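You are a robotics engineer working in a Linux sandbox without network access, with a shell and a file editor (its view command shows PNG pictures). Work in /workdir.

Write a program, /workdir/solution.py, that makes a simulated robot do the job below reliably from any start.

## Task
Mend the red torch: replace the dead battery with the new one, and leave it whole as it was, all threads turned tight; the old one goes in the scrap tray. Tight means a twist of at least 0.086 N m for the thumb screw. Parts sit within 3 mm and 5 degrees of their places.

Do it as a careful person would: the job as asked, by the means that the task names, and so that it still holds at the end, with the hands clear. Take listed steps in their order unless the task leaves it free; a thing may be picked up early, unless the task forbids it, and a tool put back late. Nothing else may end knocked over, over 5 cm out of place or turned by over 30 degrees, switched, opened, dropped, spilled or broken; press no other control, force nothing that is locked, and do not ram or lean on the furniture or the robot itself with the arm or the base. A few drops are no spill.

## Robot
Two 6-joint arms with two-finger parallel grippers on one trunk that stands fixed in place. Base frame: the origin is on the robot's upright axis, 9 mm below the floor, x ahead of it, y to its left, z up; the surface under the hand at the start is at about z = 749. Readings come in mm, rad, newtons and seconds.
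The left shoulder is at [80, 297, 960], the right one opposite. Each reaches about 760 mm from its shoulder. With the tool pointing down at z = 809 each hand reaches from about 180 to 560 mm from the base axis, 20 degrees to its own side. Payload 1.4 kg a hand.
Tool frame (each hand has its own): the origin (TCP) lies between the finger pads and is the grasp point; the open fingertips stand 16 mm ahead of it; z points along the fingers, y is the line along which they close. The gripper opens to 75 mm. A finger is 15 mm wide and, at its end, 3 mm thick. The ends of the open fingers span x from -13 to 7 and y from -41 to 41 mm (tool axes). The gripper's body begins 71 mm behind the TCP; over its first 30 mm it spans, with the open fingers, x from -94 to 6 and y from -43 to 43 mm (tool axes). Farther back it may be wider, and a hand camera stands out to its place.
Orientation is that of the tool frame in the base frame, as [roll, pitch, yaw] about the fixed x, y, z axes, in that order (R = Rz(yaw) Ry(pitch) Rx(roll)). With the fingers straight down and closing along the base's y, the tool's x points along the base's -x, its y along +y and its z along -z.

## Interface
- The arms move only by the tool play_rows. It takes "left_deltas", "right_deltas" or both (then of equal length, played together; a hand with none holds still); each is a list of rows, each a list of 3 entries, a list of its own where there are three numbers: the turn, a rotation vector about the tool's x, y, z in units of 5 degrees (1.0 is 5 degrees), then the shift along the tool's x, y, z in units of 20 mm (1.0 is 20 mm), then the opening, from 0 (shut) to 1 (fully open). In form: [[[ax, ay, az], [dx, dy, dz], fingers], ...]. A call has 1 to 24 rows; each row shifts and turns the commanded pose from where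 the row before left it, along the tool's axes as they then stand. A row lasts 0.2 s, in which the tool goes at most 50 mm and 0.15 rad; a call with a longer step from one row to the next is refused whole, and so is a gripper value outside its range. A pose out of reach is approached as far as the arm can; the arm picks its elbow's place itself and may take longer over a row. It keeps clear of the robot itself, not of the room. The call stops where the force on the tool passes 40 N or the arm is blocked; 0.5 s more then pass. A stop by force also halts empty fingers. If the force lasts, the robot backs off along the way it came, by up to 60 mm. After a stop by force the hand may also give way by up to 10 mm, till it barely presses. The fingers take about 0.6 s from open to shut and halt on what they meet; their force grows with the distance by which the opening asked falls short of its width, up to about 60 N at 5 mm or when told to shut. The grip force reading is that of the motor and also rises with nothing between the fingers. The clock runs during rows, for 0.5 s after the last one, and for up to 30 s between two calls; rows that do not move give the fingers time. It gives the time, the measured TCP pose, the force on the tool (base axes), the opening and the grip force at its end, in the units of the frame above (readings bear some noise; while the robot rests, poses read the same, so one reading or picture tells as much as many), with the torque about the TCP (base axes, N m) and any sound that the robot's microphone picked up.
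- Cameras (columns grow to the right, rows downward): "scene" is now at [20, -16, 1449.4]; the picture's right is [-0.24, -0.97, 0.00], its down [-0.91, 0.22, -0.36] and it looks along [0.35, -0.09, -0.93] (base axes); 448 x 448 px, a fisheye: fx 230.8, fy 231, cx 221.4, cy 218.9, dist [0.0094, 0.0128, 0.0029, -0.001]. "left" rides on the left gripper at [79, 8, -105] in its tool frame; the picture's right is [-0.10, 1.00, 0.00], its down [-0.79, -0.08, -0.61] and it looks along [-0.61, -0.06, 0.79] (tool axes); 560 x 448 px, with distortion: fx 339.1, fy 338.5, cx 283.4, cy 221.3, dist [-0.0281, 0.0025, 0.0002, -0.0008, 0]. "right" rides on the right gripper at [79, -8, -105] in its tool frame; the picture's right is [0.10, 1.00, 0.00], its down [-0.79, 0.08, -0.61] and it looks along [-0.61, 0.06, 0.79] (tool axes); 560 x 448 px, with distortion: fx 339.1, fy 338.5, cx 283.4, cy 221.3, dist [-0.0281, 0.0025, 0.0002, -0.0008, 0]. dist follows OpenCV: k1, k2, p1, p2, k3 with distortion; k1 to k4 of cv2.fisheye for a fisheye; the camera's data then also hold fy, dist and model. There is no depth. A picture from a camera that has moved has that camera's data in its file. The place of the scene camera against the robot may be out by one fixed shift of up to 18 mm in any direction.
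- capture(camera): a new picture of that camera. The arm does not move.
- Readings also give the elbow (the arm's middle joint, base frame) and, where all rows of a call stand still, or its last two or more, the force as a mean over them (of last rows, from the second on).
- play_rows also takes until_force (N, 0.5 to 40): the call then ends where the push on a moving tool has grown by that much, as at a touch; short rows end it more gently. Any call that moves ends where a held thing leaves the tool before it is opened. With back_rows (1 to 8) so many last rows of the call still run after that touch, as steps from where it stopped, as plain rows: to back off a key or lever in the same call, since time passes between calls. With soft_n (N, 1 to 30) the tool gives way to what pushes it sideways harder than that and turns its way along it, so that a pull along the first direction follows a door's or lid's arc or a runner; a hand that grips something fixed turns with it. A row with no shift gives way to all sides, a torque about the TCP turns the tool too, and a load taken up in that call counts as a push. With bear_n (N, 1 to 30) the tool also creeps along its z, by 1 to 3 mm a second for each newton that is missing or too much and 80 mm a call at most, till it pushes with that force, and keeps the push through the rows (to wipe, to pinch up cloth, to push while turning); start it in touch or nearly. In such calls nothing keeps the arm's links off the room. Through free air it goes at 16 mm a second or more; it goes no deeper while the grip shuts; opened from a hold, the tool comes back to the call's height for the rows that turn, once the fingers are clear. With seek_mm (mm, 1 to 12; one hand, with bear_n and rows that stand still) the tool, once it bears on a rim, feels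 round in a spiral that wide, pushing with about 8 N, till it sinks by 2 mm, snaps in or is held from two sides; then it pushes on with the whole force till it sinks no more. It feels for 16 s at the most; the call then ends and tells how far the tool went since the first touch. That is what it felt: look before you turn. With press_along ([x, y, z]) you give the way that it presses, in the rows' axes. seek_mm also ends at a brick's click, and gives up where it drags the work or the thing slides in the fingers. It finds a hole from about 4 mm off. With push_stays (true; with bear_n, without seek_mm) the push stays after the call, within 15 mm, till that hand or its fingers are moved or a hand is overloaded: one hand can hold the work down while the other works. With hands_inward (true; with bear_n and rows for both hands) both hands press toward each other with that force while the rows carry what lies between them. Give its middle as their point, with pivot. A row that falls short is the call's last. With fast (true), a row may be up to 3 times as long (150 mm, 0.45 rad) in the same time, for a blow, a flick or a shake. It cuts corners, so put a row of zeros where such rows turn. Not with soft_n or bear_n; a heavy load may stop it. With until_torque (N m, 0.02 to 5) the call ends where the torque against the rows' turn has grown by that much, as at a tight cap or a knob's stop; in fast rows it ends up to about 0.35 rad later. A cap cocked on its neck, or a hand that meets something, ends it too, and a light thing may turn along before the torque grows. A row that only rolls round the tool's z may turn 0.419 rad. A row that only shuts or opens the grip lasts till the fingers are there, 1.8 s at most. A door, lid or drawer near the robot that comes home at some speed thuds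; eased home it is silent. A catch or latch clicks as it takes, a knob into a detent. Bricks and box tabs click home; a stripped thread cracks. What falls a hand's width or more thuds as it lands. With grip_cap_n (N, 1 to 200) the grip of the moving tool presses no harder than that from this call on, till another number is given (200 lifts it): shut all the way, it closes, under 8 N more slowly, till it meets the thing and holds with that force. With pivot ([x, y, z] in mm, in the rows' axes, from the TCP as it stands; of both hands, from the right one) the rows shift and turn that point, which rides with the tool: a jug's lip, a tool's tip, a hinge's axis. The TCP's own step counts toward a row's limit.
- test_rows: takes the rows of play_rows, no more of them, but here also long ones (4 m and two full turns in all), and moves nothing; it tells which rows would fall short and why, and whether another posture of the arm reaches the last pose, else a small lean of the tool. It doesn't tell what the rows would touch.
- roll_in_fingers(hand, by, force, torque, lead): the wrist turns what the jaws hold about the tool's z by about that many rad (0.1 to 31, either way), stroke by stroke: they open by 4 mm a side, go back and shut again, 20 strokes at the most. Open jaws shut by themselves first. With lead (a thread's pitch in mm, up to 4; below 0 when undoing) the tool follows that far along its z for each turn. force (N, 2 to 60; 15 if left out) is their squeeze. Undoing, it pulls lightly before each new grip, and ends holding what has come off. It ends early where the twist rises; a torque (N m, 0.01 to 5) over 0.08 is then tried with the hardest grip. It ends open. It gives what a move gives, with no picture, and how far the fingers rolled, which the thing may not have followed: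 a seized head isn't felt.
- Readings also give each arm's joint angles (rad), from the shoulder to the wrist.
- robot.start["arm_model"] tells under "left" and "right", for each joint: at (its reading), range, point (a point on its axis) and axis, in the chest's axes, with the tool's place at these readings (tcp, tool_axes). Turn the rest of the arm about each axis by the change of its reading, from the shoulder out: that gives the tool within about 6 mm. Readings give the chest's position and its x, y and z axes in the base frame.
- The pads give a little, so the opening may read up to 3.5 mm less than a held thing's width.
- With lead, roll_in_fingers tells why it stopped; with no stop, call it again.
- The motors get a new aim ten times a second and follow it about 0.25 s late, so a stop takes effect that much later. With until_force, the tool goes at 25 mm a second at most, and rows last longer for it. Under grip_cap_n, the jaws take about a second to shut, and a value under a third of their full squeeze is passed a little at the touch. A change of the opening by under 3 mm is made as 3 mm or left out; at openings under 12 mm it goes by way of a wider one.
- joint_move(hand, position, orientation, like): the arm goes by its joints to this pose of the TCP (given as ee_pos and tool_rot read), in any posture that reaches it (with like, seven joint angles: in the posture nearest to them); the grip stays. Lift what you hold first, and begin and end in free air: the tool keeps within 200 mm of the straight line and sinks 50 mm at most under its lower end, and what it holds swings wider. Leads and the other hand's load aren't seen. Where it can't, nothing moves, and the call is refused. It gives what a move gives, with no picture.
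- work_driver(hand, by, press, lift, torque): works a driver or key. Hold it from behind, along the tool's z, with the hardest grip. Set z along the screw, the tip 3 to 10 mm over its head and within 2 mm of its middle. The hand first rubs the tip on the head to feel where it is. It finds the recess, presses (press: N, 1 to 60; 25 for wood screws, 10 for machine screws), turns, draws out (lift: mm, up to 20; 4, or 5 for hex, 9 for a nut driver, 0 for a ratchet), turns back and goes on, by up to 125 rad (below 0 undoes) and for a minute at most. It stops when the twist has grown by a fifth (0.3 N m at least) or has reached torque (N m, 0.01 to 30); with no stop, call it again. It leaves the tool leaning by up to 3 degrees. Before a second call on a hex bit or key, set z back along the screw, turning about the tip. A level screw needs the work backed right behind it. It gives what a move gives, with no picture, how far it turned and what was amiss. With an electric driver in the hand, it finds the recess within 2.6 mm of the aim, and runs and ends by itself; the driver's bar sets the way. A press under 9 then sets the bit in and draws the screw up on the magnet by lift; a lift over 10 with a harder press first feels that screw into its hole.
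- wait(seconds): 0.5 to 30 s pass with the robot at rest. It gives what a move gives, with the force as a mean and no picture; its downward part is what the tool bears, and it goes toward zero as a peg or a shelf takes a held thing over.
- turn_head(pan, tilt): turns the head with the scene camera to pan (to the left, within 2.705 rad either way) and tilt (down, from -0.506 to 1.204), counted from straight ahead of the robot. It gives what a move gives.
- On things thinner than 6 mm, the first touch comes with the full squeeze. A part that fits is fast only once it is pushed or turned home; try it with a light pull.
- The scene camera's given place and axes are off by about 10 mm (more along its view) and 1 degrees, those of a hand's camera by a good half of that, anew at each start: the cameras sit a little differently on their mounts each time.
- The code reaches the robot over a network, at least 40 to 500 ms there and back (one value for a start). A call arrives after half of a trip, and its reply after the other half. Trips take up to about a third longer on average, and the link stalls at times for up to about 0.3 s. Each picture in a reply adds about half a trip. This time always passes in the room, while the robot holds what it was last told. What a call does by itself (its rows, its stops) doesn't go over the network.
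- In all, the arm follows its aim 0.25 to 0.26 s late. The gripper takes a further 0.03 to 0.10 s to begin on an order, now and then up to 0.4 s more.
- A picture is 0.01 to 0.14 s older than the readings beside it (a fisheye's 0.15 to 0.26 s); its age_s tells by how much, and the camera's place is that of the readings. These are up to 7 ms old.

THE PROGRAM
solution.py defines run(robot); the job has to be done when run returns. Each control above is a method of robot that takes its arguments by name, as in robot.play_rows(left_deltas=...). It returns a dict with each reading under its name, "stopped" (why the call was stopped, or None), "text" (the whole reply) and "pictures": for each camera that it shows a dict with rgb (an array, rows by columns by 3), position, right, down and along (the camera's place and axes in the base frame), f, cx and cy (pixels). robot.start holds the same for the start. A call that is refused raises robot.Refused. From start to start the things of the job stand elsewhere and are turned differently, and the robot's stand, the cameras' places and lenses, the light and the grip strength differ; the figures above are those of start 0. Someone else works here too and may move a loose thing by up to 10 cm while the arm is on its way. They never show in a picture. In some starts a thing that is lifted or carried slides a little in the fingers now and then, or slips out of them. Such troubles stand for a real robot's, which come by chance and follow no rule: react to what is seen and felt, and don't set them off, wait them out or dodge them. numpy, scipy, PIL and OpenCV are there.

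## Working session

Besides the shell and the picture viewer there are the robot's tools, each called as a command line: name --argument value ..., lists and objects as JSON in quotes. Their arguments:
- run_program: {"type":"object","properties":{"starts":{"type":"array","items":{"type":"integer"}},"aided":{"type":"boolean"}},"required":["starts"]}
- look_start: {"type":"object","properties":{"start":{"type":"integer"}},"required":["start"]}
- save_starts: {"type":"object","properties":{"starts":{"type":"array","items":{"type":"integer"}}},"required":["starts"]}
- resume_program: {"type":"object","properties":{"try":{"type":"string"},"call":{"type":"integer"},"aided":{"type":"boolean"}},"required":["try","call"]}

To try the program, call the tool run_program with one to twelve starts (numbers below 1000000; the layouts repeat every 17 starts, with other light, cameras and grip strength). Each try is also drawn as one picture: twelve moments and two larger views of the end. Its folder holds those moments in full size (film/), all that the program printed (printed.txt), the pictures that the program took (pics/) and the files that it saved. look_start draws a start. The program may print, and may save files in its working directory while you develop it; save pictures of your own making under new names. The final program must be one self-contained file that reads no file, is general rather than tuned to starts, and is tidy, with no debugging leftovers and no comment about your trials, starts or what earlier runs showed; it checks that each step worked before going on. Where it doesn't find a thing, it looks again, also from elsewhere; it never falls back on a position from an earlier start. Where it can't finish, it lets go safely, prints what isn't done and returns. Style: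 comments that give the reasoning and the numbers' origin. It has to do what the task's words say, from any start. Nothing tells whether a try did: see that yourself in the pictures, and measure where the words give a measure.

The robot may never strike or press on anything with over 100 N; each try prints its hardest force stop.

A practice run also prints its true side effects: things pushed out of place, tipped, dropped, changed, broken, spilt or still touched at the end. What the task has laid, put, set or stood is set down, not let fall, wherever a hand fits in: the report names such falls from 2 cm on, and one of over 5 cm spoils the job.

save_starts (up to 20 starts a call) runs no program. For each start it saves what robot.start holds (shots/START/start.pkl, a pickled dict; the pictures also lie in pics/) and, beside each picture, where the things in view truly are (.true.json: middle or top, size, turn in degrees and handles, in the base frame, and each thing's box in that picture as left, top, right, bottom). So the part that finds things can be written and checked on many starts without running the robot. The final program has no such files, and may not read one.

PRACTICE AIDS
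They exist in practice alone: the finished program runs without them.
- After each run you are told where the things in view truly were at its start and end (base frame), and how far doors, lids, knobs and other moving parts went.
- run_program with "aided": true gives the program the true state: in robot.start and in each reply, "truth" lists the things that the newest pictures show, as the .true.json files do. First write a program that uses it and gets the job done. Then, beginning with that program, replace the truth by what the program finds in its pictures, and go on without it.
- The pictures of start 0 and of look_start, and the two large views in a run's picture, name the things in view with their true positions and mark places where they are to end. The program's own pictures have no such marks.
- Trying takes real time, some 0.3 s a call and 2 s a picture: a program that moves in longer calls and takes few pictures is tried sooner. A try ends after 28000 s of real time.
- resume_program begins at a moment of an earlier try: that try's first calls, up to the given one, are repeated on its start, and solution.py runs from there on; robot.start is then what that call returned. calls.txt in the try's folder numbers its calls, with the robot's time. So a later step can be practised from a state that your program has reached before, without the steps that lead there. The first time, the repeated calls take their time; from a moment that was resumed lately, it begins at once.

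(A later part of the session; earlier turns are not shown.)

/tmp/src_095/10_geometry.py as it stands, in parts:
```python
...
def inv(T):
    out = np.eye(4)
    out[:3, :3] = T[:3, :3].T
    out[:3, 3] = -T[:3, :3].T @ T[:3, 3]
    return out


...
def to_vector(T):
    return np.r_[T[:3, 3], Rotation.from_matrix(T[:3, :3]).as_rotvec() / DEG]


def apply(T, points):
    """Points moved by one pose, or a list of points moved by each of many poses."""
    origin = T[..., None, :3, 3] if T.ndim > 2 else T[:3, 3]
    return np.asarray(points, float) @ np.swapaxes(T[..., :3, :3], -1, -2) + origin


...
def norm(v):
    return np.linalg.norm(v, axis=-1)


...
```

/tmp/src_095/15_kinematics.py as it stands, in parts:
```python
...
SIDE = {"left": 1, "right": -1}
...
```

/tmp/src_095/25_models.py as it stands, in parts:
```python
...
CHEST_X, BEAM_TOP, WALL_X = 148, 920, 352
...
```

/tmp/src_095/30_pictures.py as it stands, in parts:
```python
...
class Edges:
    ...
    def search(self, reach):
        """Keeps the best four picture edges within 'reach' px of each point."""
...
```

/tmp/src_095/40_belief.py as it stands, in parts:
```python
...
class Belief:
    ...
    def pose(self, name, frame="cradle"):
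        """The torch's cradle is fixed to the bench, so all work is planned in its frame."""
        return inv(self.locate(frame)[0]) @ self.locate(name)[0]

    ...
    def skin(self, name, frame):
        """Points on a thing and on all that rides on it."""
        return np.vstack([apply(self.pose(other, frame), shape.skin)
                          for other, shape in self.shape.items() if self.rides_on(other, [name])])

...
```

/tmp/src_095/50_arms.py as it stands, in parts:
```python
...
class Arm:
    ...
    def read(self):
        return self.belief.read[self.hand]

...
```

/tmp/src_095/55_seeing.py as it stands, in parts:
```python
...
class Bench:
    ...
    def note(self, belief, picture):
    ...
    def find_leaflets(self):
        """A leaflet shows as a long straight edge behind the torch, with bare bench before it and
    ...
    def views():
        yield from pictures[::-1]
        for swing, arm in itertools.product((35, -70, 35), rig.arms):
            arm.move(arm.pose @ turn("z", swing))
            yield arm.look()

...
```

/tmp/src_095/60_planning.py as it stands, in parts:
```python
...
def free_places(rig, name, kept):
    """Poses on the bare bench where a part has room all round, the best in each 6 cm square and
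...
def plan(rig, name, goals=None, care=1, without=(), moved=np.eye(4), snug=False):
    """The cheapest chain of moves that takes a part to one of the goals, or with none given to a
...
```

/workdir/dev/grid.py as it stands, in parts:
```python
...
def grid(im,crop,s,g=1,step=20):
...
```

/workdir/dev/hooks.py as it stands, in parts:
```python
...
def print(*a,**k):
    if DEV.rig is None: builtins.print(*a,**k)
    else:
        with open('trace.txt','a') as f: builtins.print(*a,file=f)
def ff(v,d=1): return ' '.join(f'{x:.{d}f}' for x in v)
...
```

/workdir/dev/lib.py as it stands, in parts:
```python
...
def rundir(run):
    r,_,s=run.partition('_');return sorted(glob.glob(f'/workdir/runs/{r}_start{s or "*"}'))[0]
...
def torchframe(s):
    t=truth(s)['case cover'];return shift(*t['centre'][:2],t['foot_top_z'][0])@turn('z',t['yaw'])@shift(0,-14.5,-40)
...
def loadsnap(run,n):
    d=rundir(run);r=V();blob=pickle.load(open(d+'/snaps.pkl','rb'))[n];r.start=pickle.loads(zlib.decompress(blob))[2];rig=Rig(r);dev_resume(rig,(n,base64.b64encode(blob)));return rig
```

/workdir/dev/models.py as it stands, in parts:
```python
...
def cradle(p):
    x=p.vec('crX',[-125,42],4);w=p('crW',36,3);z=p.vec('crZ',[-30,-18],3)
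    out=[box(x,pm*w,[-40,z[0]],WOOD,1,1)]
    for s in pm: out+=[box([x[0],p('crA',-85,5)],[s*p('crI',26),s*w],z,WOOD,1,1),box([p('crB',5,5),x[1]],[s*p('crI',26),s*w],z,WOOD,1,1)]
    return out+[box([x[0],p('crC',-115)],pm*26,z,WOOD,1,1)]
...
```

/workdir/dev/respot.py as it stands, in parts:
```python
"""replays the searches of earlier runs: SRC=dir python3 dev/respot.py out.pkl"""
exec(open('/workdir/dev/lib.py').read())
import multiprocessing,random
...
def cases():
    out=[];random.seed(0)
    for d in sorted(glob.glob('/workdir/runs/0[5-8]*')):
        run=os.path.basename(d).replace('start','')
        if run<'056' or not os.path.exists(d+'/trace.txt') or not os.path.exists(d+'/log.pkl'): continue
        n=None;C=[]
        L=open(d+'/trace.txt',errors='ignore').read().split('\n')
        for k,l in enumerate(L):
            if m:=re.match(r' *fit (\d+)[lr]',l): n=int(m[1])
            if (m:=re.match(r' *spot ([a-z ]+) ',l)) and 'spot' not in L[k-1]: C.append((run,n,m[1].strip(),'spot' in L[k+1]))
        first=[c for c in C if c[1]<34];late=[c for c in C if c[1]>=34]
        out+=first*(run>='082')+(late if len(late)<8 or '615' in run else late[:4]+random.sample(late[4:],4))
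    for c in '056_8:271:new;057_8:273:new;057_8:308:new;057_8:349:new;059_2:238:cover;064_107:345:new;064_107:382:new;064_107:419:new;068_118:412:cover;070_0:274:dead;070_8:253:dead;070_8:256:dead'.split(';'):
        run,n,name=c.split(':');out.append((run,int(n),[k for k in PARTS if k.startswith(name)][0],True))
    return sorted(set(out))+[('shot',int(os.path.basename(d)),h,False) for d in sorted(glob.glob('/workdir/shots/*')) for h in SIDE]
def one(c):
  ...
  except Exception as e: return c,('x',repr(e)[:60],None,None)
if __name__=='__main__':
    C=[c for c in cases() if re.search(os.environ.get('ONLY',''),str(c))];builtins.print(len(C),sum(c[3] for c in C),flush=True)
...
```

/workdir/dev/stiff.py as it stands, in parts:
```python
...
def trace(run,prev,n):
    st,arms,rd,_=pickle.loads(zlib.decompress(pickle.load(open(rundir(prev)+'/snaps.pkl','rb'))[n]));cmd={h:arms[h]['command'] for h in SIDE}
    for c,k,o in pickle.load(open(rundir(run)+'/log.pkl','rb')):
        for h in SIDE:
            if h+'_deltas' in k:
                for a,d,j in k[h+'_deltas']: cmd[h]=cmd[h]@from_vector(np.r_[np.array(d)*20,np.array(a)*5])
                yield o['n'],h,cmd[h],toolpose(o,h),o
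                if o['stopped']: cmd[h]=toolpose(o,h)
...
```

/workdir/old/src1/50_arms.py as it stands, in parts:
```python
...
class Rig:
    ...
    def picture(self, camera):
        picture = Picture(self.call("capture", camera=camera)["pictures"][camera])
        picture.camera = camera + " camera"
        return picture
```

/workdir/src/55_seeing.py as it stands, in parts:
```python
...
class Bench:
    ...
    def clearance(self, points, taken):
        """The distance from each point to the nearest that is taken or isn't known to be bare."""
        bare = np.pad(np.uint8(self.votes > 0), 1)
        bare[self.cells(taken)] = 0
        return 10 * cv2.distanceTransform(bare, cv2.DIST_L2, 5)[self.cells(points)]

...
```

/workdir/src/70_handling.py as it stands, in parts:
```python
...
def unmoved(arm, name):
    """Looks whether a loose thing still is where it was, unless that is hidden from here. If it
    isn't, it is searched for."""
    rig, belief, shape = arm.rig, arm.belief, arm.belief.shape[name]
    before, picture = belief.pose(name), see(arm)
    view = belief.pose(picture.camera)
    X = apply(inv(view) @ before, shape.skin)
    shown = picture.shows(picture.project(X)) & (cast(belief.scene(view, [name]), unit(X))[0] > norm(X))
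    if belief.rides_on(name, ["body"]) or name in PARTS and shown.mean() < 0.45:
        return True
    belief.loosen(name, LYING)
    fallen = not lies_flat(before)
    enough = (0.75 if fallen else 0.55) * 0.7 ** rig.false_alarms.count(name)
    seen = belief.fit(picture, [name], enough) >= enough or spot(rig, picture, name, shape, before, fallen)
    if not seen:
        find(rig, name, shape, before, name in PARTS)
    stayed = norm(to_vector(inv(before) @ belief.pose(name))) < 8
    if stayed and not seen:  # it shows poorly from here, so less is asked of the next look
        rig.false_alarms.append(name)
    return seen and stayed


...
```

```bash
cd /workdir; cat src/60_planning.py; dev/t.sh 096_673 156 162 150; ls runs/096_start673 | grep -v "^fit"; sed -n 1,200p dev/build.py | head -40
```

```text
# ---------------------------------------------------------------------------------------------
# Planning which hand takes a part how, and where it puts it
# ---------------------------------------------------------------------------------------------

RELEASE = 14  # the jaws open by this much to let go: 7 mm a side clear the arm's sway on the way up


class Move(NamedTuple):
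    arm: Arm
    reach: np.ndarray  # the tool in the part's frame before the jaws shut
    grasp: np.ndarray  # and once they have turned the part square to them
    goal: np.ndarray
    part: Part  # as it lies
    jaws: float  # their opening while they reach for it


# The ways to hold a battery, as turns that bring the jaws' line to y: across its width, across a
# diagonal (33 degrees from that), across its thickness, and that also when it stands on end.
# With each goes the roll that takes it past its next tipping point on the way to lying flat.
HOLDS = ([(np.eye(4), 0), (turn("x", 180), -66)]
         + [(turn("x", s * roll), -s * tip) for roll, tip in ((33, 10), (90, 48), (147, 34)) for s in BOTH]
         + [(turn("y", s * 90) @ turn("x", 90), -60) for s in BOTH])


def as_it_lies(name, T):
    """A part the way it offers itself to the jaws at the pose T, its own frame in that one's, and
    the roll with which to set it down."""
    part, (hold, tip) = PARTS[name], max(HOLDS, key=lambda way: way[0][2, :3] @ T[2, :3])
    if not tip:
        return part, hold, tip
    posture = standing(part.shape, hold)
    _, y, z = apply(posture, part.shape.solids[0].points).T
    posture = shift(0, -(y.min() + y.max()) / 2) @ posture
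    shape = Shape([solid for solid in placed(part.shape, posture) if solid.outline])
    widest = min(z[y > y.max() - 1].max(), z[y < y.min() + 1].max())
    return part._replace(shape=shape, width=np.ptp(y), grip=(0, widest - 7), offsets=(0,)), posture, tip


def grasp_pose(part, yaw, pitch, offset=0, skew=0, roll=0):
    x, z = part.grip
    z = max(z, 1.5 + 5.8 * np.sin(abs(pitch) * DEG))  # a leaning fingertip has one corner lower
    # A leaning pad trails behind its tip, so the tip goes that much further.
    ahead = min(part.shape.points[:, 2].max() - z, 20) / 2 * np.tan(pitch * DEG) - offset
    return (shift(x, 0, z) @ turn("z", yaw) @ shift(ahead) @ turn("x", roll) @ pointing(skew, pitch)
            @ shift(0, 0, -TIP))


def free_places(rig, name, kept):
    """Poses on the bare bench where a part has room all round, the best in each 6 cm square and
    30 degrees, and what each costs. 'kept' are outlines that had better stay free."""
    belief = rig.belief
    x, y, yaw = (a.ravel() for a in np.meshgrid(range(-380, 260, 20), range(-270, 180, 20), range(0, 360, 15)))
    poses = np.array([turn("z", a) for a in yaw])
    poses[:, 0, 3], poses[:, 1, 3] = x, y
    skin = belief.skin(name, name)
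    skin = skin[np.unique(np.floor(skin[:, :2] / 12), axis=0, return_index=True)[1]]
    outlines = apply(poses, skin)
    taken = [apply(inv(T), shape.skin) for shape, T in Space(rig, [name]).things]
    room, spare = (rig.bench.clearance(outlines, np.vstack(taken + more)).min(1) for more in ([], kept))
    cost = norm(np.c_[x, y] - PARTS[name].parking) / 200 + np.abs(wrap(yaw)) / 360
    cost += ramp(room, 40, 18) + 3 * (spare < 25)
    # No hand gets close to a leaflet or within 20 cm of the trunk, so a place well away from both is better.
    from_trunk = [norm(np.c_[x, y] - arm.shoulder[:2]) for arm in rig.arms]
    from_trunk.append((belief.value["cradle"] @ poses)[:, 0, 3])
    cost += 2 * ramp(rig.bench.from_leaflets(outlines).min(1), 110, 20) + 2 * ramp(np.min(from_trunk, axis=0), 330, 230)
    order = np.argsort(cost)
    order = order[room[order] > 18]
    best = order[np.unique(np.c_[x // 60, y // 60, yaw // 30][order], axis=0, return_index=True)[1]]
    return poses[best], cost[best]


def plan(rig, name, goals=None, care=1, without=(), moved=np.eye(4), snug=False):
    """The cheapest chain of moves that takes a part to one of the goals, or with none given to a
    free place. Where one grasp can't serve both ends, the part is set down on the way and taken
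    anew. 'care' weighs how much an upright, central grasp matters at the goal. 'without' names
    things that will be out of the way, and 'moved' is how the part will have been dragged by then.
    With 'snug' the fingertips may brush the part's neighbours."""
    belief = rig.belief
    here, seated = moved @ belief.pose(name), belief.rides_on(name, ["body"])
    free, free_cost = free_places(rig, name, rig.bench.kept if goals is None else [])
    part, posture, tip = as_it_lies(name, here)
    if tip and goals is not None:
        raise Trouble(f"the {name} has tipped over")
    # Narrow jaws come down on the torch's rim, where wide ones might shut on its walls.
    here, jaws = here @ inv(posture), round(part.width + 10) if snug or seated else wide_open(part)
    places = free @ standing(part.shape, turn("x", tip)) if tip else free
    places = places if goals is None else np.concatenate([places, goals])

    # Columns are grasps. Rows are places, the first of them being the ways to reach for the part.
    styles = list(itertools.product((0, 180), (*range(0, 57, 4), -10, -20), part.offsets[:1 if seated else None]))
    best = 0
    if seated and "battery" in name:  # a hand that leans back leaves the bulkhead to the other one
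        styles, best = [(0, pitch, 0) for pitch in range(12, 57, 4)], 24
    askew = [(0, 0)] if seated else list(itertools.product(range(-30, 31, 10), (0, -10, 10)))
    reaches = np.array([[grasp_pose(part, *style, *way) for style in styles] for way in askew])
    grasps = reaches[askew.index((0, 0))]
    tools = np.concatenate([here @ reaches, places[:, None] @ grasps])
    row = np.arange(len(tools))
    at_start, given = row < len(askew), row >= len(askew) + len(free)
    at_goal = ~at_start if goals is None else given
    awkward = np.array([max((pitch - best) / 50, (best - pitch) / 20) + offset / 30 for _, pitch, offset in styles])
    extra = np.r_[np.abs(askew) @ [1 / 7, 1 / 4], free_cost, np.zeros(given.sum())]
    cost = 0.5 + extra[:, None] + np.select([given, at_start & seated], [care, 8], 1)[:, None] * awkward
    room = np.hstack([arm.room(tools) for arm in rig.arms])
    # The limits are known to about a centimetre. An arm that has met one keeps further from them.
    wary = np.repeat([1 + min(arm.shortfalls, 3) for arm in rig.arms], len(styles))
    cost = np.where(room > -4, np.tile(cost, 2) + 2 * wary ** 2 * ramp(room, 6 + 6 * wary, -4), np.inf)
    # At the torch the left hand comes from behind, where neither reflector nor handle hides its work.
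    cost[given & (care > 1) | at_start & seated, len(styles):] += 6

    space = Space(rig, [name, *without])

    @functools.lru_cache(maxsize=None)
    def clear(row, column):
        """Whether the hand has room. The fingers need 4 mm, the gripper's body with its longer lever 12."""
        arm = rig.arms[column // len(styles)]
        T = tools[row, column % len(styles)]
        points = hand_points(arm.hand, jaws if at_start[row] else round(part.width + (0 if tip else RELEASE)))
        X, above_tips = apply(T, points), points[:, 2] < 0
        nested = given[row] or at_start[row] and (seated or snug)
        return (X[above_tips, 2].min() > 6
                and arm.apart(T, rest_pose(rig.other(arm))) > norm(part.shape.points).max() - 10
                and space.gap(X[above_tips | (not nested)]) > (-2 if snug and at_start[row] else 4)
                and space.gap(X[points[:, 2] < -70]) > (4 if snug else 12) and X[:, 0].max() < WALL_X + 10 * snug
                and (not at_start[row] or part.shape.gap(apply(inv(here), X)) > 2))

    # Room is slow to test, so it is tested only along the cheapest chain, till one passes.
    while True:
        to_go = np.where(at_goal, 0, np.inf)
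        for _ in range(4):
            arriving = cost + np.where(at_start, np.inf, to_go)[:, None]
            leaving = cost + arriving.min(0)
            to_go = np.where(at_goal, 0, leaving.min(1))
        first = to_go[at_start].argmin()
        if np.isinf(to_go[first]):
            if not snug:
                return plan(rig, name, goals, care, without, moved, True)
            raise Trouble(f"no hand can take the {name} from where it is to where it has to go")
        chain = []
        while not at_goal[first]:
            column = leaving[first].argmin()
            chain.append((first, column, arriving[:, column].argmin()))
            first = chain[-1][2]
        blocked = [(row, column) for a, column, b in chain for row in (a, b) if not clear(row, column)]
        if not blocked:
            break
        cost[tuple(zip(*blocked))] = np.inf
    dev_say("plan", name, *[(rig.arms[c // len(styles)].hand, styles[c % len(styles)], askew[a] if at_start[a] else '', round(room[a, c]), ff(to_vector(places[b - len(askew)])[[0, 1, 5]], 0)) for a, c, b in chain])  #DEV
    moves = []
    for a, column, b in chain:
        hand, style = divmod(column, len(styles))
        reach, grasp = inv(posture) @ [reaches[a, style] if at_start[a] else grasps[style], grasps[style]]
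        moves.append(Move(rig.arms[hand], reach, grasp, places[b - len(askew)] @ posture, part, jaws))
    return moves


def wide_open(part):
    return min(round(1.4 * part.width + 16), FULL_OPENING)


def drags(rig, name):
    """Ways to drag a loose part into the open and toward the middle of an arm's reach, some 43 cm
    from its shoulder, the best first: the arm, its pose with the fingertips on the part, the shift."""
    belief, space, corners = rig.belief, Space(rig, [name]), PARTS[name].shape.solids[0].points
    here, skin, size = belief.pose(name), belief.skin(name, "cradle"), np.ptp(corners, axis=0)
    postures = np.array([pointing(yaw, lean) @ turn("z", roll) @ shift(0, 0, -TIP)
                         for yaw in range(0, 360, 15) for lean in (0, 20, 40, 55, 62) for roll in (0, 90, -90)])

    def gain(step):
        rubbing = min(space.gap(skin), 4) - min(space.gap(skin + share * step) for share in (0.2, 0.5, 1))
        far = min(abs(norm((here[:3, 3] + step - arm.shoulder)[:2]) - 430) for arm in rig.arms)
        room = min(space.gap(skin + step), space.gap(skin + step + 25 * UP))  # the torch's handle overhangs the bench
        return room - 10 * max(rubbing, 0) - 200 * rig.bench.cluttered(skin + step).mean() - (far / 30) ** 2

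    def ways(step):
        # A part follows straightest when pulled near its leading edge, but nearer than its height it may tip.
        x, y, _ = corners.mean(0) + np.maximum(size / 2 - size[2], 0) * (unit(step) @ here[:3, :3])
        poses = shift(*apply(here, (x, y, size[2]))) @ postures
        for arm in rig.arms:
            # As a last resort, this may use up the margin that the limits have.
            for T, room in zip(poses, np.minimum(arm.room(poses), arm.room(shift(*step) @ poses)) + 14):
                X = apply(T, hand_points(arm.hand, 0))
                if room > 0 and X[:, 2].min() > 4 and space.gap(np.vstack([X, X + step])) > 3:
                    yield min(room, 30) + min(space.gap(X), 10) - 8 * T[2, 2], (arm, T, shift(*step))

    steps = [(turn("z", yaw) @ shift(way))[:3, 3] for way in (40, 70) for yaw in range(0, 360, 15)]
    for gained, step in ranked((gain(step) - gain(0 * step), step) for step in steps):
        if gained > -15:
            yield from (way for _, way in ranked(ways(step))[:1])
156 L2 tip[-233.0 95.1 39.3] push[.2 -.2 -1.2] o30.6 g0 
157 L2 tip[-234.0 93.6 85.2] push[.2 -.1 -.7] o30.6 g0 
 fit 158l .99 cr [-1.3 .4 -1.5 .1 .2 .0]
 fit 158l .89 rear screw .89/49 [.2 -.2 -.1 .8 1.0 .0]
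== SNAP 158 3 rear screw out 346 s
 > plan dead battery left 0 24 0 0 0 13 194 -125 -1
 > plan new battery left 180 40 0 -30 -10 0 60 -130 -105 left 0 0 0 21 -34 -0 0
Trying to lift the cover off: no hand can take the cover from where it is to where it has to go.
 > at plan < plan < plan_or_drag < reach_for < fetch < put_aside
== SNAP 158 trouble 348 s
159 L2 tip[-232.3 94.3 86.2] push[.1 -.2 -.8] o38.4 g0 
160 L2 tip[-231.9 93.6 135.3] push[-.1 .1 .6] o38.4 g0 
161 Ljoint_move tip[-232.1 93.7 135.2] push[-.2 .1 .5] o38.4 g0 
162 Rjoint_move tip[254.8 -375.4 223.9] push[-.2 -.1 .3] o75.0 g0 
 > slid .16
 > plan dead battery left 0 24 0 0 0 13 194 -125 -1
 > plan new battery left 180 40 0 -30 -10 0 60 -130 -105 left 0 0 0 21 -34 -0 0
Trying to lift the cover off: no hand can take the cover from where it is to where it has to go.
 > at plan < plan < plan_or_drag < reach_for < fetch < put_aside
== SNAP 162 trouble 353 s
calls.txt
film
film.png
log.pkl
pics
printed.txt
snaps.pkl
solution.py
trace.txt
"""build.py final | build.py script.py [run call]"""
import sys,glob,pickle,base64,re
parts=[open(f).read().rstrip('\n')+'\n' for f in sorted(glob.glob('/workdir/src/*.py'))]
s='\n\n'.join(parts)
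if sys.argv[1]=='final':
    s=''.join(l for l in s.splitlines(True) if not l.rstrip().endswith('#DEV'))
else:
    s+='\n'+open('/workdir/dev/hooks.py').read()
    r=[]
    for a in sys.argv[2:]:  # 059_6:439
        run,n=a.split(':');n=int(n);d='/workdir/runs/'+run.replace('_','_start')
        step=max([int(k) for c,k in re.findall(r'== SNAP (\d+) (\d+) ',open(d+'/trace.txt').read()) if int(c)<=n],default=0)
        r.append((n,base64.b64encode(pickle.load(open(d+'/snaps.pkl','rb'))[n]).decode(),step))
    s+=f'RESUME={r!r}\n'+open(sys.argv[1]).read()
open('/workdir/solution.py','w').write(s)
compile(s,'solution.py','exec')
```

```bash
cd /workdir && cat dev/lib.py | head -50; grep -n "def snap\|def restore\|def dev_snap" -A12 dev/hooks.py | head -50; ls dev | tr '\n' ' '
```

```text
"""development: the program's own code, and the pictures of a run with the belief at that time"""
import os,sys,glob,json,pickle,zlib,cv2,numpy as np
for f in sorted(glob.glob(os.environ.get('SRC','/workdir/src')+'/*.py')): exec(compile(open(f).read(),f,'exec'))
exec(open('/workdir/dev/hooks.py').read());DEV.draw=False;DEV.out='/tmp'
def rundir(run):
    r,_,s=run.partition('_');return sorted(glob.glob(f'/workdir/runs/{r}_start{s or "*"}'))[0]
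class V: pass
def views(run,ns=None):
    out=[];d0=rundir(run);L=[(k,o) for n,k,o in pickle.load(open(d0+'/log.pkl','rb')) if n=='capture']
    files={}
    if not os.path.exists(d0+'/keys.pkl'):
        for f in glob.glob(d0+'/pics/*.png'): files[cv2.imread(f)[200,200:208,::-1].tobytes()]=f
        try: pickle.dump(files,open(d0+'/keys.pkl','wb'))
        except Exception: pass
    else: files=pickle.load(open(d0+'/keys.pkl','rb'))
    for k,o in L:
        if ns is None or o['n'] in ns:
            v=V();v.h=k['camera'];d=dict(o['pictures'][v.h]);d['rgb']=cv2.imread(files[d['key']])[...,::-1]
            v.b=Belief();dev_restore(v.b,zlib.decompress(o['belief']));v.pic=Picture(d,v.h,v.b);v.raw=d['rgb'];v.i=o['n'];v.run=run;v.truth=o.get('truth')
            out.append(v)
    return out
def truth(s):
    T={}
    for c in ('scene','left','right'):
        for t in json.load(open(f'/workdir/shots/{s}/pics/000_{c}.true.json'))['things']:
            if 'centre' in t: T[t['name']]=t
    return T
def torchframe(s):
    t=truth(s)['case cover'];return shift(*t['centre'][:2],t['foot_top_z'][0])@turn('z',t['yaw'])@shift(0,-14.5,-40)
BAT=[(267,1,-66),(221,39,-113),(196,71,39),(97,123,-6),(213,32,98),(248,114,179),(163,147,-16),(222,-7,-36),(-1,133,39),(248,20,131),(232,173,-61),(173,90,110),(218,79,148),(220,128,46),(254,42,-172),(223,-13,-17),(144,142,159)]
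def fake(s):
    r=V();r.start=pickle.load(open(f'/workdir/shots/{s}/start.pkl','rb'));rig=Rig(r);b=rig.belief;T=torchframe(s);s0=[k for k in (s,s%17,170+s%17,204+s%17) if 'scrap tray' in truth(k)][0];t=truth(s0)['scrap tray'];T0=torchframe(s0)
    add(b,'cradle',CRADLE,T,LYING,None);add(b,'body',BODY,shift(0,0,SPLIT),LYING)
    for n in ('cover','lamp','keeper','dead battery'): add(b,n,PARTS[n].shape,PARTS[n].seat,LYING,'body')
    add(b,'clip',CLIP,CLIP_SEAT,LYING,'cover')
    for n in SCREWS: add(b,n,SCREW,SCREWS[n],LYING,'cover')
    add(b,'block',BLOCK,shift(-209.5,95,0),LYING)
    add(b,'tray',TRAY,inv(T0)@shift(*t['centre'][:2],T0[2,3])@turn('z',t['yaw']),LYING)
    add(b,'new battery',BATTERY,shift(*BAT[s%17][:2])@turn('z',BAT[s%17][2]),LYING)
    x,y,_=np.moveaxis(rig.bench.grid,-1,0);rig.bench.votes=pickle.load(open('/workdir/dev/votes.pkl','rb'))[s%17];rig.bench.find_leaflets()
    for n in ('tray','new battery'): m=norm(rig.bench.grid-b.pose(n)[:3,3])<norm(b.shape[n].points).max()+25;rig.bench.votes[m]=np.maximum(rig.bench.votes[m],0)
    return rig
def loadsnap(run,n):
    d=rundir(run);r=V();blob=pickle.load(open(d+'/snaps.pkl','rb'))[n];r.start=pickle.loads(zlib.decompress(blob))[2];rig=Rig(r);dev_resume(rig,(n,base64.b64encode(blob)));return rig
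55:def dev_snap(tag=''):
56-    rig=DEV.rig
57-    if rig is None: return
58-    print('== SNAP',DEV.n,tag,f'({time.time()-DEV.t0:.0f} s)')
59-    if DEV.n in DEV.snaps: return
60-    DEV.snaps[DEV.n]=zlib.compress(pickle.dumps((dev_state(rig.belief),{h:{k:v for k,v in getattr(rig,h).__dict__.items() if k not in('rig','belief')} for h in SIDE},rig.readings|{'pictures':{}},DEV.torch,rig.bench.__dict__|{'lost':rig.lost})))
61-def dev_resume(rig,resume):
62-    st,arms,readings,DEV.torch,rig.bench.__dict__=pickle.loads(zlib.decompress(base64.b64decode(resume[1])));DEV.n=resume[0]
63-    dev_restore(rig.belief,st);rig.lost=rig.bench.__dict__.pop('lost',set())
64-    if rig.bench.votes.shape[0]<50: rig.bench.grid=Bench().grid;rig.bench.votes=np.pad(rig.bench.votes,((0,27),(4,0)))
65-    if not hasattr(rig.bench,'leaflets'): rig.bench.find_leaflets()
66-    for a in rig.arms: a.__dict__.update(arms[a.hand]);a.held_width=a.held_width or a.held and PARTS[a.held].width
67-def dev_say(*a): print('   >',*[ff(x) if isinstance(x,np.ndarray) and x.ndim==1 else ff(to_vector(x)) if isinstance(x,np.ndarray) else round(float(x),2) if isinstance(x,(float,np.floating)) else x for x in a])
G.pkl ba.py ba2.py build.py cal.py cal2.py cal3.py clip.py cmdchk.py creep.py det.py dry.py ed.py ends.py f0.py fallen.py fit_block.py fit_grip.py fit_holes.py fit_in.py fit_torch.py fit_tray.py gather.py grid.py grip.json hand.py hand2.py hooks.py in.json ins.py kin0.py kin1.py kin2.py lag.py lib.py lib0.py lib1.py lint.py list.py loose.py m.png m2.png m_left0.png m_left1.png m_right0.png m_right1.png m_scene0.png m_scene1.png models.py mont.py msg.py ortho.py ov0.py park.py pics.py propbench.py q.py reach.py replay.py respot.py respot_diff.py scr.py sits.py sm.sh sounds.py spotbench.py stiff.py t.py t.sh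 torch.json tr.sh tw.py txt.py votes.pkl x.py x0.py x_all.py x_cal.py x_drag.py x_one.py x_open.py x_stick.py 
```

```bash
cd /workdir && cat > /tmp/p.py <<'E'
exec(open('/workdir/dev/lib.py').read())
def draw_map(rig,name='cover'):
    b=rig.belief;v=rig.bench.votes;im=np.zeros(v.shape+(3,),np.uint8)+120;im[v>0]=(200,255,200);im[v<0]=(60,60,160)
    im=cv2.resize(im,None,fx=7,fy=7,interpolation=0);P=lambda X:np.int32((X[...,:2]-rig.bench.grid[0,0,:2]+5)*0.7)
    for n in b.shape:
        if n not in SIDE:
            for p in P(b.skin(n,'cradle')): cv2.circle(im,tuple(map(int,p)),1,(0,0,0),-1)
    pl,c=free_places(rig,name,[])
    for T in pl: cv2.circle(im,tuple(map(int,P(T[:3,3]))),3,(255,0,0),-1)
    for a in rig.arms: cv2.circle(im,tuple(map(int,P(a.shoulder))),8,(0,200,255),-1)
    for T in rig.bench.leaflets: cv2.polylines(im,[P(apply(T,np.array([[-225,0,0],[225,0,0.]])))],0,(0,0,255),2)
    return im[::-1].copy(),pl
if __name__=='__main__':
    T=[]
    runs=['096_673']+[d.split('/')[-1].replace('start','') for d in sorted(glob.glob('/workdir/runs/0[7-9]*')) if int(d.split('start')[1])%17==10 and os.path.exists(d+'/snaps.pkl') and '673' not in d]
    for r in runs:
        m=re.search(r'== SNAP (\d+) 3 ',open(rundir(r)+'/trace.txt').read())
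        if not m: continue
        rig=loadsnap(r,int(m[1]));im,pl=draw_map(rig);print(r,to_vector(rig.belief.value['cradle']).round(),len(pl));cv2.putText(im,r,(5,20),0,.6,(0,0,0),2);T.append(im)
        if '673' in r: print([tuple(to_vector(p)[[0,1,5]].round()) for p in pl][:30].__repr__().replace('np.float64',''))
    cv2.imwrite('/tmp/a.png',np.hstack(T[:3]))
E
python3 /tmp/p.py
```

```text
096_673 [379. 178. 741.  -0.   0. -39.] 1
[((0.0), (-110.0), (180.0))]
073_316 [438. -88. 748.  -0.   0. -84.] 62
079_401 [441. -89. 743.  -0.   0. -84.] 59
086_605 [449. 184. 754.  -0.   0. -39.] 24
094_656 [438. -89. 748.  -0.   0. -84.] 61
096_707 [436. -89. 740.  -0.   0. -84.] 65
```

View /tmp/a.png

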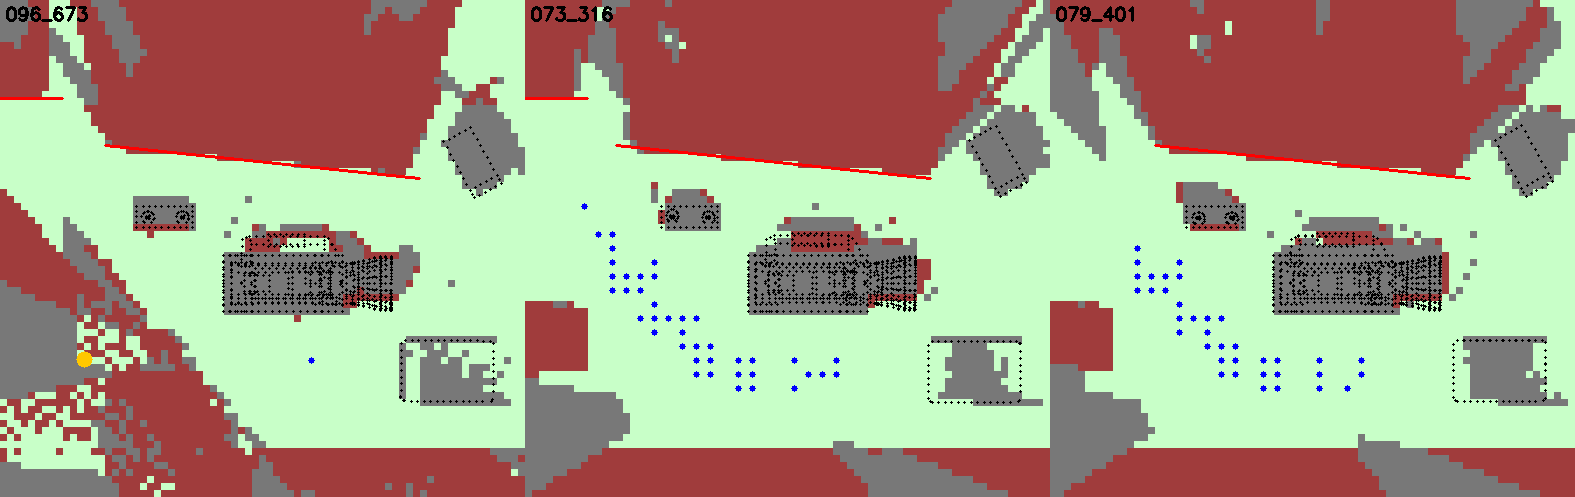

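```bash
cd /workdir && python3 - <<'E'
import glob,cv2,numpy as np,re
d='/workdir/runs/096_start673'
fs=sorted(glob.glob(d+'/pics/*.png'),key=lambda f:int(re.search(r'(\d+)_[lrs]\w+.png',f)[1]))
fs=[f for f in fs if '000_scene' in f]+[f for f in fs if '000_' not in f][4:11]
T=[]
for f in fs:
    im=cv2.resize(cv2.imread(f),(375,300),interpolation=cv2.INTER_AREA);cv2.putText(im,f.split('/')[-1],(3,16),0,0.6,(255,255,0),2);T.append(im)
cv2.imwrite('/tmp/a.png',np.vstack([np.hstack(T[i:i+4]) for i in range(0,8,4)]))
E
cat dev/dry.py
```

```text
"""kinematic dry run of the whole job: python3 dev/dry.py [shift seed] [starts]"""
exec(open('/workdir/dev/lib.py').read())
SEED=int(sys.argv[1]);starts=[int(a) for a in sys.argv[2:]] or [0,170,1,2,3,4,5,6,176,7,8,9,179,213,10,180,11,12,13,14,184,15,16,220]
class G: pass
def dev_say(*a):
    if a[0]=='hold': G.hold.append(round(a[1]))
    if os.environ.get('V'): builtins.print(*a,flush=True)
def dev_true(*a): pass
def check(arm):
    b=arm.belief;T=arm.pose;H=hand_points(arm.hand,round(arm.opening));X=apply(T,H);L=apply(T,b.skin(arm.held,arm.hand)) if arm.held else X[:0];A=np.vstack([X,L])
    for k,v in (('leaf',arm.rig.bench.from_leaflets(A).min()),('wall',370-A[:,0].max()),('room',arm.room(T)),('links',arm.apart(T,arm.rig.other(arm).pose,False)),('apart',norm((T-arm.rig.other(arm).pose)[:3,3])-300),('body',Space(arm.rig,[arm.hand]).gap(X[H[:,2]<-10]))):
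        if G.step==1 and k in('room','wall'): continue
        if k=='apart':
            if v>0 or 'travel' not in [f.name for f in traceback.extract_stack()]: continue
            o=arm.rig.other(arm);v=norm(X[:,None]-apply(o.pose,hand_points(o.hand,round(o.opening)))).min()
        if v<G.worst.get(k,(1e9,))[0]: G.worst[k]=(v,G.step,arm.hand[0]+'/'+[f.name for f in traceback.extract_stack() if f.name not in('check','drive','<lambda>','move','press','settle')][-1][:8])
    if os.environ.get('W')==str(G.step)+arm.hand[0] and 'travel' in [f.name for f in traceback.extract_stack()]:
        o=arm.rig.other(arm);builtins.print(ff(T[:3,3],0),'z',ff(T[:3,2],1),'wrist',ff(apply(T,WRIST),0),'other',ff(o.pose[:3,3],0),ff(apply(o.pose,WRIST),0),'d',round(norm(X[:,None]-apply(o.pose,hand_points(o.hand,round(o.opening)))).min()),'room',round(arm.room(T)),'leaf',round(min(99,arm.rig.bench.from_leaflets(A).min())),'q',ff(arm.joints(T)[0],0))
    if os.environ.get('B'):
        for n,sh in b.shape.items():
            if not b.rides_on(n,[arm.hand]) and (g:=sh.gap(apply(inv(b.pose(n)),X[H[:,2]<-10])))<3: builtins.print(G.step,arm.hand,n,round(g,1),ff(T[:3,3],0),ff(b.pose(n)[:3,3],0))
        if G.step>1 and arm.room(T)<-14: builtins.print(G.step,arm.hand,'room',ff(T[:3,3],0),'q',ff(arm.joints(T)[0],0),round(arm.joints(T)[1]),ff(apply(b.value['cradle']@T,HAND_BALLS[:,:3])[:,0]-HAND_BALLS[:,3],0))
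def drive(self,points,**o):
    for T,push,jaws in points:
        q=self.aim(T,-self.belief.load[self.hand]*UP)
        if jaws is not None: self.jaws=jaws
        for P in line(self.read,forward(self.hand,q)[0],25,8):
            self.belief.read[self.hand]=self.command=P
            if not self.held: self.belief.opening[self.hand]=self.jaws
            check(self)
    self.intent=points[-1][:2]
Arm.drive=drive;Arm.relax=lambda s:None
def grip(self,jaws,force=None): self.jaws=jaws;self.belief.opening[self.hand]=jaws or G.w
Arm.grip=grip;Arm.twist=0.2;Rig.heard=lambda *a:True
Arm.follow=lambda self,poses,jaws=None:self.drive([(T,0*UP,jaws) for T in poses])
_th=take_hold
def take_hold(move,name,squeeze=None): G.w=move.part.width;_th(move,name,squeeze)
fetch.__defaults__=(None,1,take_hold)
see=lambda *a:None;watch=see;sits=lambda arm,name,*a:arm.belief.put(name,PARTS[name].seat,SEATED,arm.belief.parent[name]) or True
clip_offset=lambda arm:go(arm, raised(over(arm, CLIP_TOP), 40), 50) or 0
def unmoved(arm,name):
    b=arm.belief
    if SEED and name==G.victim and G.step>=7 and b.parent[name]=='cradle' and sys._getframe(1).f_code.co_name in('reach_for','lower'):
        G.victim=None;P=b.pose(name)
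        for _ in range(30):
            d=G.rng.uniform(60,100)*turn('z',G.rng.uniform(0,360))[:2,0];b.put(name,shift(*d)@P@turn('z',G.rng.uniform(-20,20)),LYING,'cradle');X=b.skin(name,'cradle')
            if Space(arm.rig,[name,'left','right']).gap(X)>float(os.environ.get('GAP',12)) and X[:,1].min()>-235 and X[:,0].max()<325: G.moved=name+' to '+ff(b.pose(name)[:2,3],0);return False
        b.put(name,P,LYING,'cradle')
    return True
drawn_out=lambda arm:Fitting(arm,'body',PARTS[arm.held].seat).height
def look(self): self.belief.value[self.name]=self.seat(self.belief.parent[self.name]);self.screw=self.belief.pose(self.name)
Knob.look=look
_sd=set_down
def set_down(arm,goal,onto=None):
    if not onto: G.places.append(arm.held[0]+arm.hand[0].upper()+ff(to_vector(goal)[[0,1]]/10,0).replace(' ',','))
    _sd(arm,goal,onto)
_pn=place_nearby
def place_nearby(arm): G.places.append('NEARBY');return _pn(arm)

_dc=drag
def drag(name,arm,*a): G.moved+=' DRAG';G.dragged=True;_dc(name,arm,*a);G.moved+='>'+ff(arm.belief.pose(name)[:2,3],0)
def one(s):
    G.dragged=False
    rig=fake(s);b=rig.belief;G.worst={};G.hold=[];G.places=[];G.step=1;G.rng=np.random.default_rng([s,SEED]);G.moved='';err=''
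    G.victim=os.environ.get('VICTIM') or G.rng.choice(['cover','lamp','keeper','new battery','dead battery'])
    for h in SIDE: b.value[h+' sag']*=0;b.value[h+' trim']*=0
    try:
        lf,rig.bench.leaflets=rig.bench.leaflets,[]
        for arm in rig.arms[::-1]:
            for point,distance,swing in (((-60,-90,0),360,-40),((-90,-60,0),340,35),((-20,0,50),210,0)):
                T=arm.view(np.array(point),distance,swing=swing);rig.bench.leaflets=lf;go(arm,T)
        for G.step,(what,f,*a) in enumerate(STEPS[1:11 if SEED else None],2):
            if SEED and G.step<4: b.put(a[0],SOCKETS[a[0]],LYING,'block')
            else: f(rig,*a)
        withdraw(rig)
    except Trouble as e: err=f' !!! {G.step} {e}'
    lim=dict(links=35,leaf=10,wall=5,room=-12,apart=45,body=2)
    if SEED: lim=dict(links=25,leaf=8,wall=0,room=-20,apart=30,body=-2)
    if SEED and not err and not G.dragged and all(v>=lim[k] for k,(v,_,_) in G.worst.items()): return
    return (f"{s} {G.moved} " if SEED else f"{s} {' '.join(G.places)} h{G.hold} ")+' '.join(f'{k}{v:.0f}@{st}{h}' for k,(v,st,h) in G.worst.items() if v<lim[k])+err
with multiprocessing.Pool(2) as p:
    for r in p.imap(one,starts): r and builtins.print(r,flush=True)
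```

View /tmp/a.png

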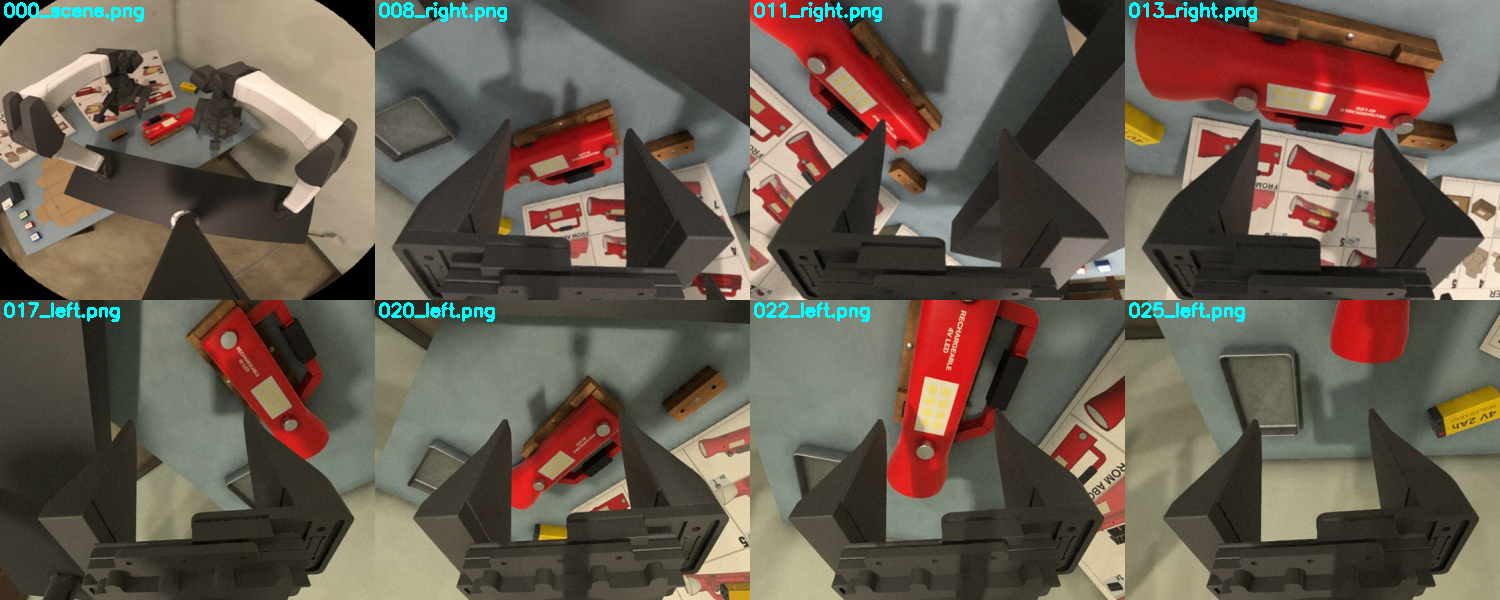

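```bash
cd /workdir && cat > dev/stands.py <<'E'
"""distinct robot stands per layout, from saved starts and runs"""
exec(open('/workdir/dev/lib.py').read())
def stands():
    S={}
    for d in glob.glob('/workdir/shots/*'):
        try: s=int(d.split('/')[-1]);S[s]=(to_vector(torchframe(s))[[0,1,5]],False)
        except Exception as e: pass
    for d in sorted(glob.glob('/workdir/runs/*_start*')):
        if int(d.split('/')[-1][:3])>=63 and os.path.exists(d+'/snaps.pkl'):
            m=re.search(r'== SNAP (\d+) 1 ',open(d+'/trace.txt').read())
            if m:
                try: S[int(d.split('start')[1])]=(to_vector(loadsnap(d.split('/')[-1].replace('start',''),int(m[1])).belief.value['cradle'])[[0,1,5]],True)
                except Exception as e: pass
    out={}
    for s,(v,ran) in sorted(S.items()):
        L=out.setdefault(s%17,[])
        for c in L:
            if norm((c[0]-v)*[1,1,3])<15: c[1].append(s);c[2]|=ran;break
        else: L.append([v,[s],ran])
    return out,len(S)
if __name__=='__main__':
    out,n=stands();builtins.print(n,'starts')
    for k in sorted(out): builtins.print(k,'; '.join(f"{ff(v,0)} x{len(ss)}{'' if ran else ' NOT RUN'}{ss[:2] if len(ss)<3 or not ran else ''}" for v,ss,ran in out[k]))
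E
python3 dev/stands.py; df -h /workdir | tail -1
```

```text
154 starts
0 430 155 -51 x1[0]; 424 85 -50 x7
1 458 162 -48 x7
2 490 62 -41 x9
3 456 154 -42 x8
4 480 54 -46 x5; 411 127 -46 x5
5 386 177 -40 x4; 464 113 -40 x6
6 462 24 -47 x4; 392 97 -47 x4
7 417 62 -45 x10
8 373 126 -44 x8
9 386 94 -50 x3; 535 149 -51 x2[179, 621]; 457 86 -51 x4
10 438 -88 -84 x6; 381 177 -39 x2[180, 673]; 453 184 -39 x1[605]
11 468 136 -51 x7
12 481 55 -46 x6; 412 130 -46 x4; 483 126 -46 x1[658]
13 472 60 -42 x8
14 463 118 -43 x7; 389 113 -43 x4
15 495 58 -39 x11
16 441 137 -38 x9; 441 -56 -83 x1[220]
/dev/vda        252G   15G   67G  18% /
```

save_starts --starts '[1003,1004,1005,1006,1007,1008,1009,1010,1011,1012,1013,1014,1015,1016,1017,1018,1019,1020,1021,1022]'

```text
shots/1003: start.pkl, pics/000_scene.true.json, pics/000_right.true.json, pics/000_left.true.json
shots/1004: start.pkl, pics/000_scene.true.json, pics/000_right.true.json, pics/000_left.true.json
shots/1005: start.pkl, pics/000_scene.true.json, pics/000_right.true.json, pics/000_left.true.json
shots/1006: start.pkl, pics/000_scene.true.json, pics/000_right.true.json, pics/000_left.true.json
shots/1007: start.pkl, pics/000_scene.true.json, pics/000_right.true.json, pics/000_left.true.json
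shots/1008: start.pkl, pics/000_scene.true.json, pics/000_right.true.json, pics/000_left.true.json
shots/1009: start.pkl, pics/000_scene.true.json, pics/000_right.true.json, pics/000_left.true.json
shots/1010: start.pkl, pics/000_scene.true.json, pics/000_right.true.json, pics/000_left.true.json
shots/1011: start.pkl, pics/000_scene.true.json, pics/000_right.true.json, pics/000_left.true.json
shots/1012: start.pkl, pics/000_scene.true.json, pics/000_right.true.json, pics/000_left.true.json
shots/1013: start.pkl, pics/000_scene.true.json, pics/000_right.true.json, pics/000_left.true.json
shots/1014: start.pkl, pics/000_scene.true.json, pics/000_right.true.json, pics/000_left.true.json
shots/1015: start.pkl, pics/000_scene.true.json, pics/000_right.true.json, pics/000_left.true.json
shots/1016: start.pkl, pics/000_scene.true.json, pics/000_right.true.json, pics/000_left.true.json
shots/1017: start.pkl, pics/000_scene.true.json, pics/000_right.true.json, pics/000_left.true.json
shots/1018: start.pkl, pics/000_scene.true.json, pics/000_right.true.json, pics/000_left.true.json
shots/1019: start.pkl, pics/000_scene.true.json, pics/000_right.true.json, pics/000_left.true.json
shots/1020: start.pkl, pics/000_scene.true.json, pics/000_right.true.json, pics/000_left.true.json
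shots/1021: start.pkl, pics/000_scene.true.json, pics/000_right.true.json, pics/000_left.true.json
shots/1022: start.pkl, pics/000_scene.true.json, pics/000_right.true.json, pics/000_left.true.json
```

```bash
cd /workdir && PYTHONPATH=. python3 - <<'E'
from dev.ed import *
sub('55','''        view = belief.pose(picture.camera)
        X = apply(inv(view), self.grid)
        pixels''','''        view, cradle = belief.pose(picture.camera), belief.value["cradle"]
        # The robot's chest overhangs the bench. What it hides is taken to be like what lies right before it.
        hidden = np.maximum(CHEST_X + 35 - apply(cradle, self.grid)[..., :1], 0)
        X = apply(inv(view), self.grid + hidden * cradle[0, :3])
        pixels''')
sub('55','''        bare = np.pad(np.uint8(self.votes > 0), 1)
''','''        bare = np.pad(cv2.medianBlur(np.uint8(self.votes > 0), 3), 1)  # a lone point is a speck in a picture
''')
E
cat > /tmp/q.py <<'E'
exec(open('/tmp/p.py').read().split("if __name__")[0])
def revote(run):
    tr=open(rundir(run)+'/trace.txt').read();rig=loadsnap(run,int(re.search(r'== SNAP (\d+) 3 ',tr)[1]));old=rig.bench.leaflets
    rig.bench.votes*=0
    for v in views(run,range(0,40))[2:10]: rig.bench.note(v.b,v.pic)
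    rig.bench.find_leaflets();b=rig.belief
    for n in ('tray','new battery'): m=norm(rig.bench.grid-b.pose(n)[:3,3])<norm(b.shape[n].points).max()+25;rig.bench.votes[m]=np.maximum(rig.bench.votes[m],0)
    return rig,old
if __name__=='__main__':
  T=[]
  for r in sys.argv[1:]:
    rig,old=revote(r);im,pl=draw_map(rig);builtins.print(r,len(pl),[ff(to_vector(t)[[0,1,5]],0) for t in old],[ff(to_vector(t)[[0,1,5]],0) for t in rig.bench.leaflets]);cv2.putText(im,r,(5,20),0,.6,(0,0,0),2);T.append(im)
    builtins.print(ff(to_vector(plan(rig,'cover')[0].goal),0))
  cv2.imwrite('/tmp/a.png',np.hstack(T[:3]))
E
ls -d runs/*start{220,671}; python3 /tmp/q.py 096_673 096_671 072_220; python3 dev/stands.py | grep "NOT RUN"
```

```text
runs/068_start220
runs/070_start220
runs/071_start220
runs/072_start220
runs/096_start671
096_673 57 ['-70 174 -6', '-580 264 0'] ['-70 174 -6', '-580 246 3']
   > plan cover ('left', (0, 0, 0), (0, 0), 41, '-20 -150 0')
-20 -150 0 0 0 0
096_671 148 ['0 228 -3'] ['10 222 -3']
   > plan cover ('left', (0, 0, 0), (0, 0), 37, '40 -150 0')
40 -150 0 0 0 0
072_220 64 ['-30 216 -3', '-580 264 0'] ['-30 216 -3', '-560 210 0']
   > plan cover ('left', (0, 12, 0), (0, 0), 8, '-180 -90 135')
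-180 -90 0 0 0 135
```

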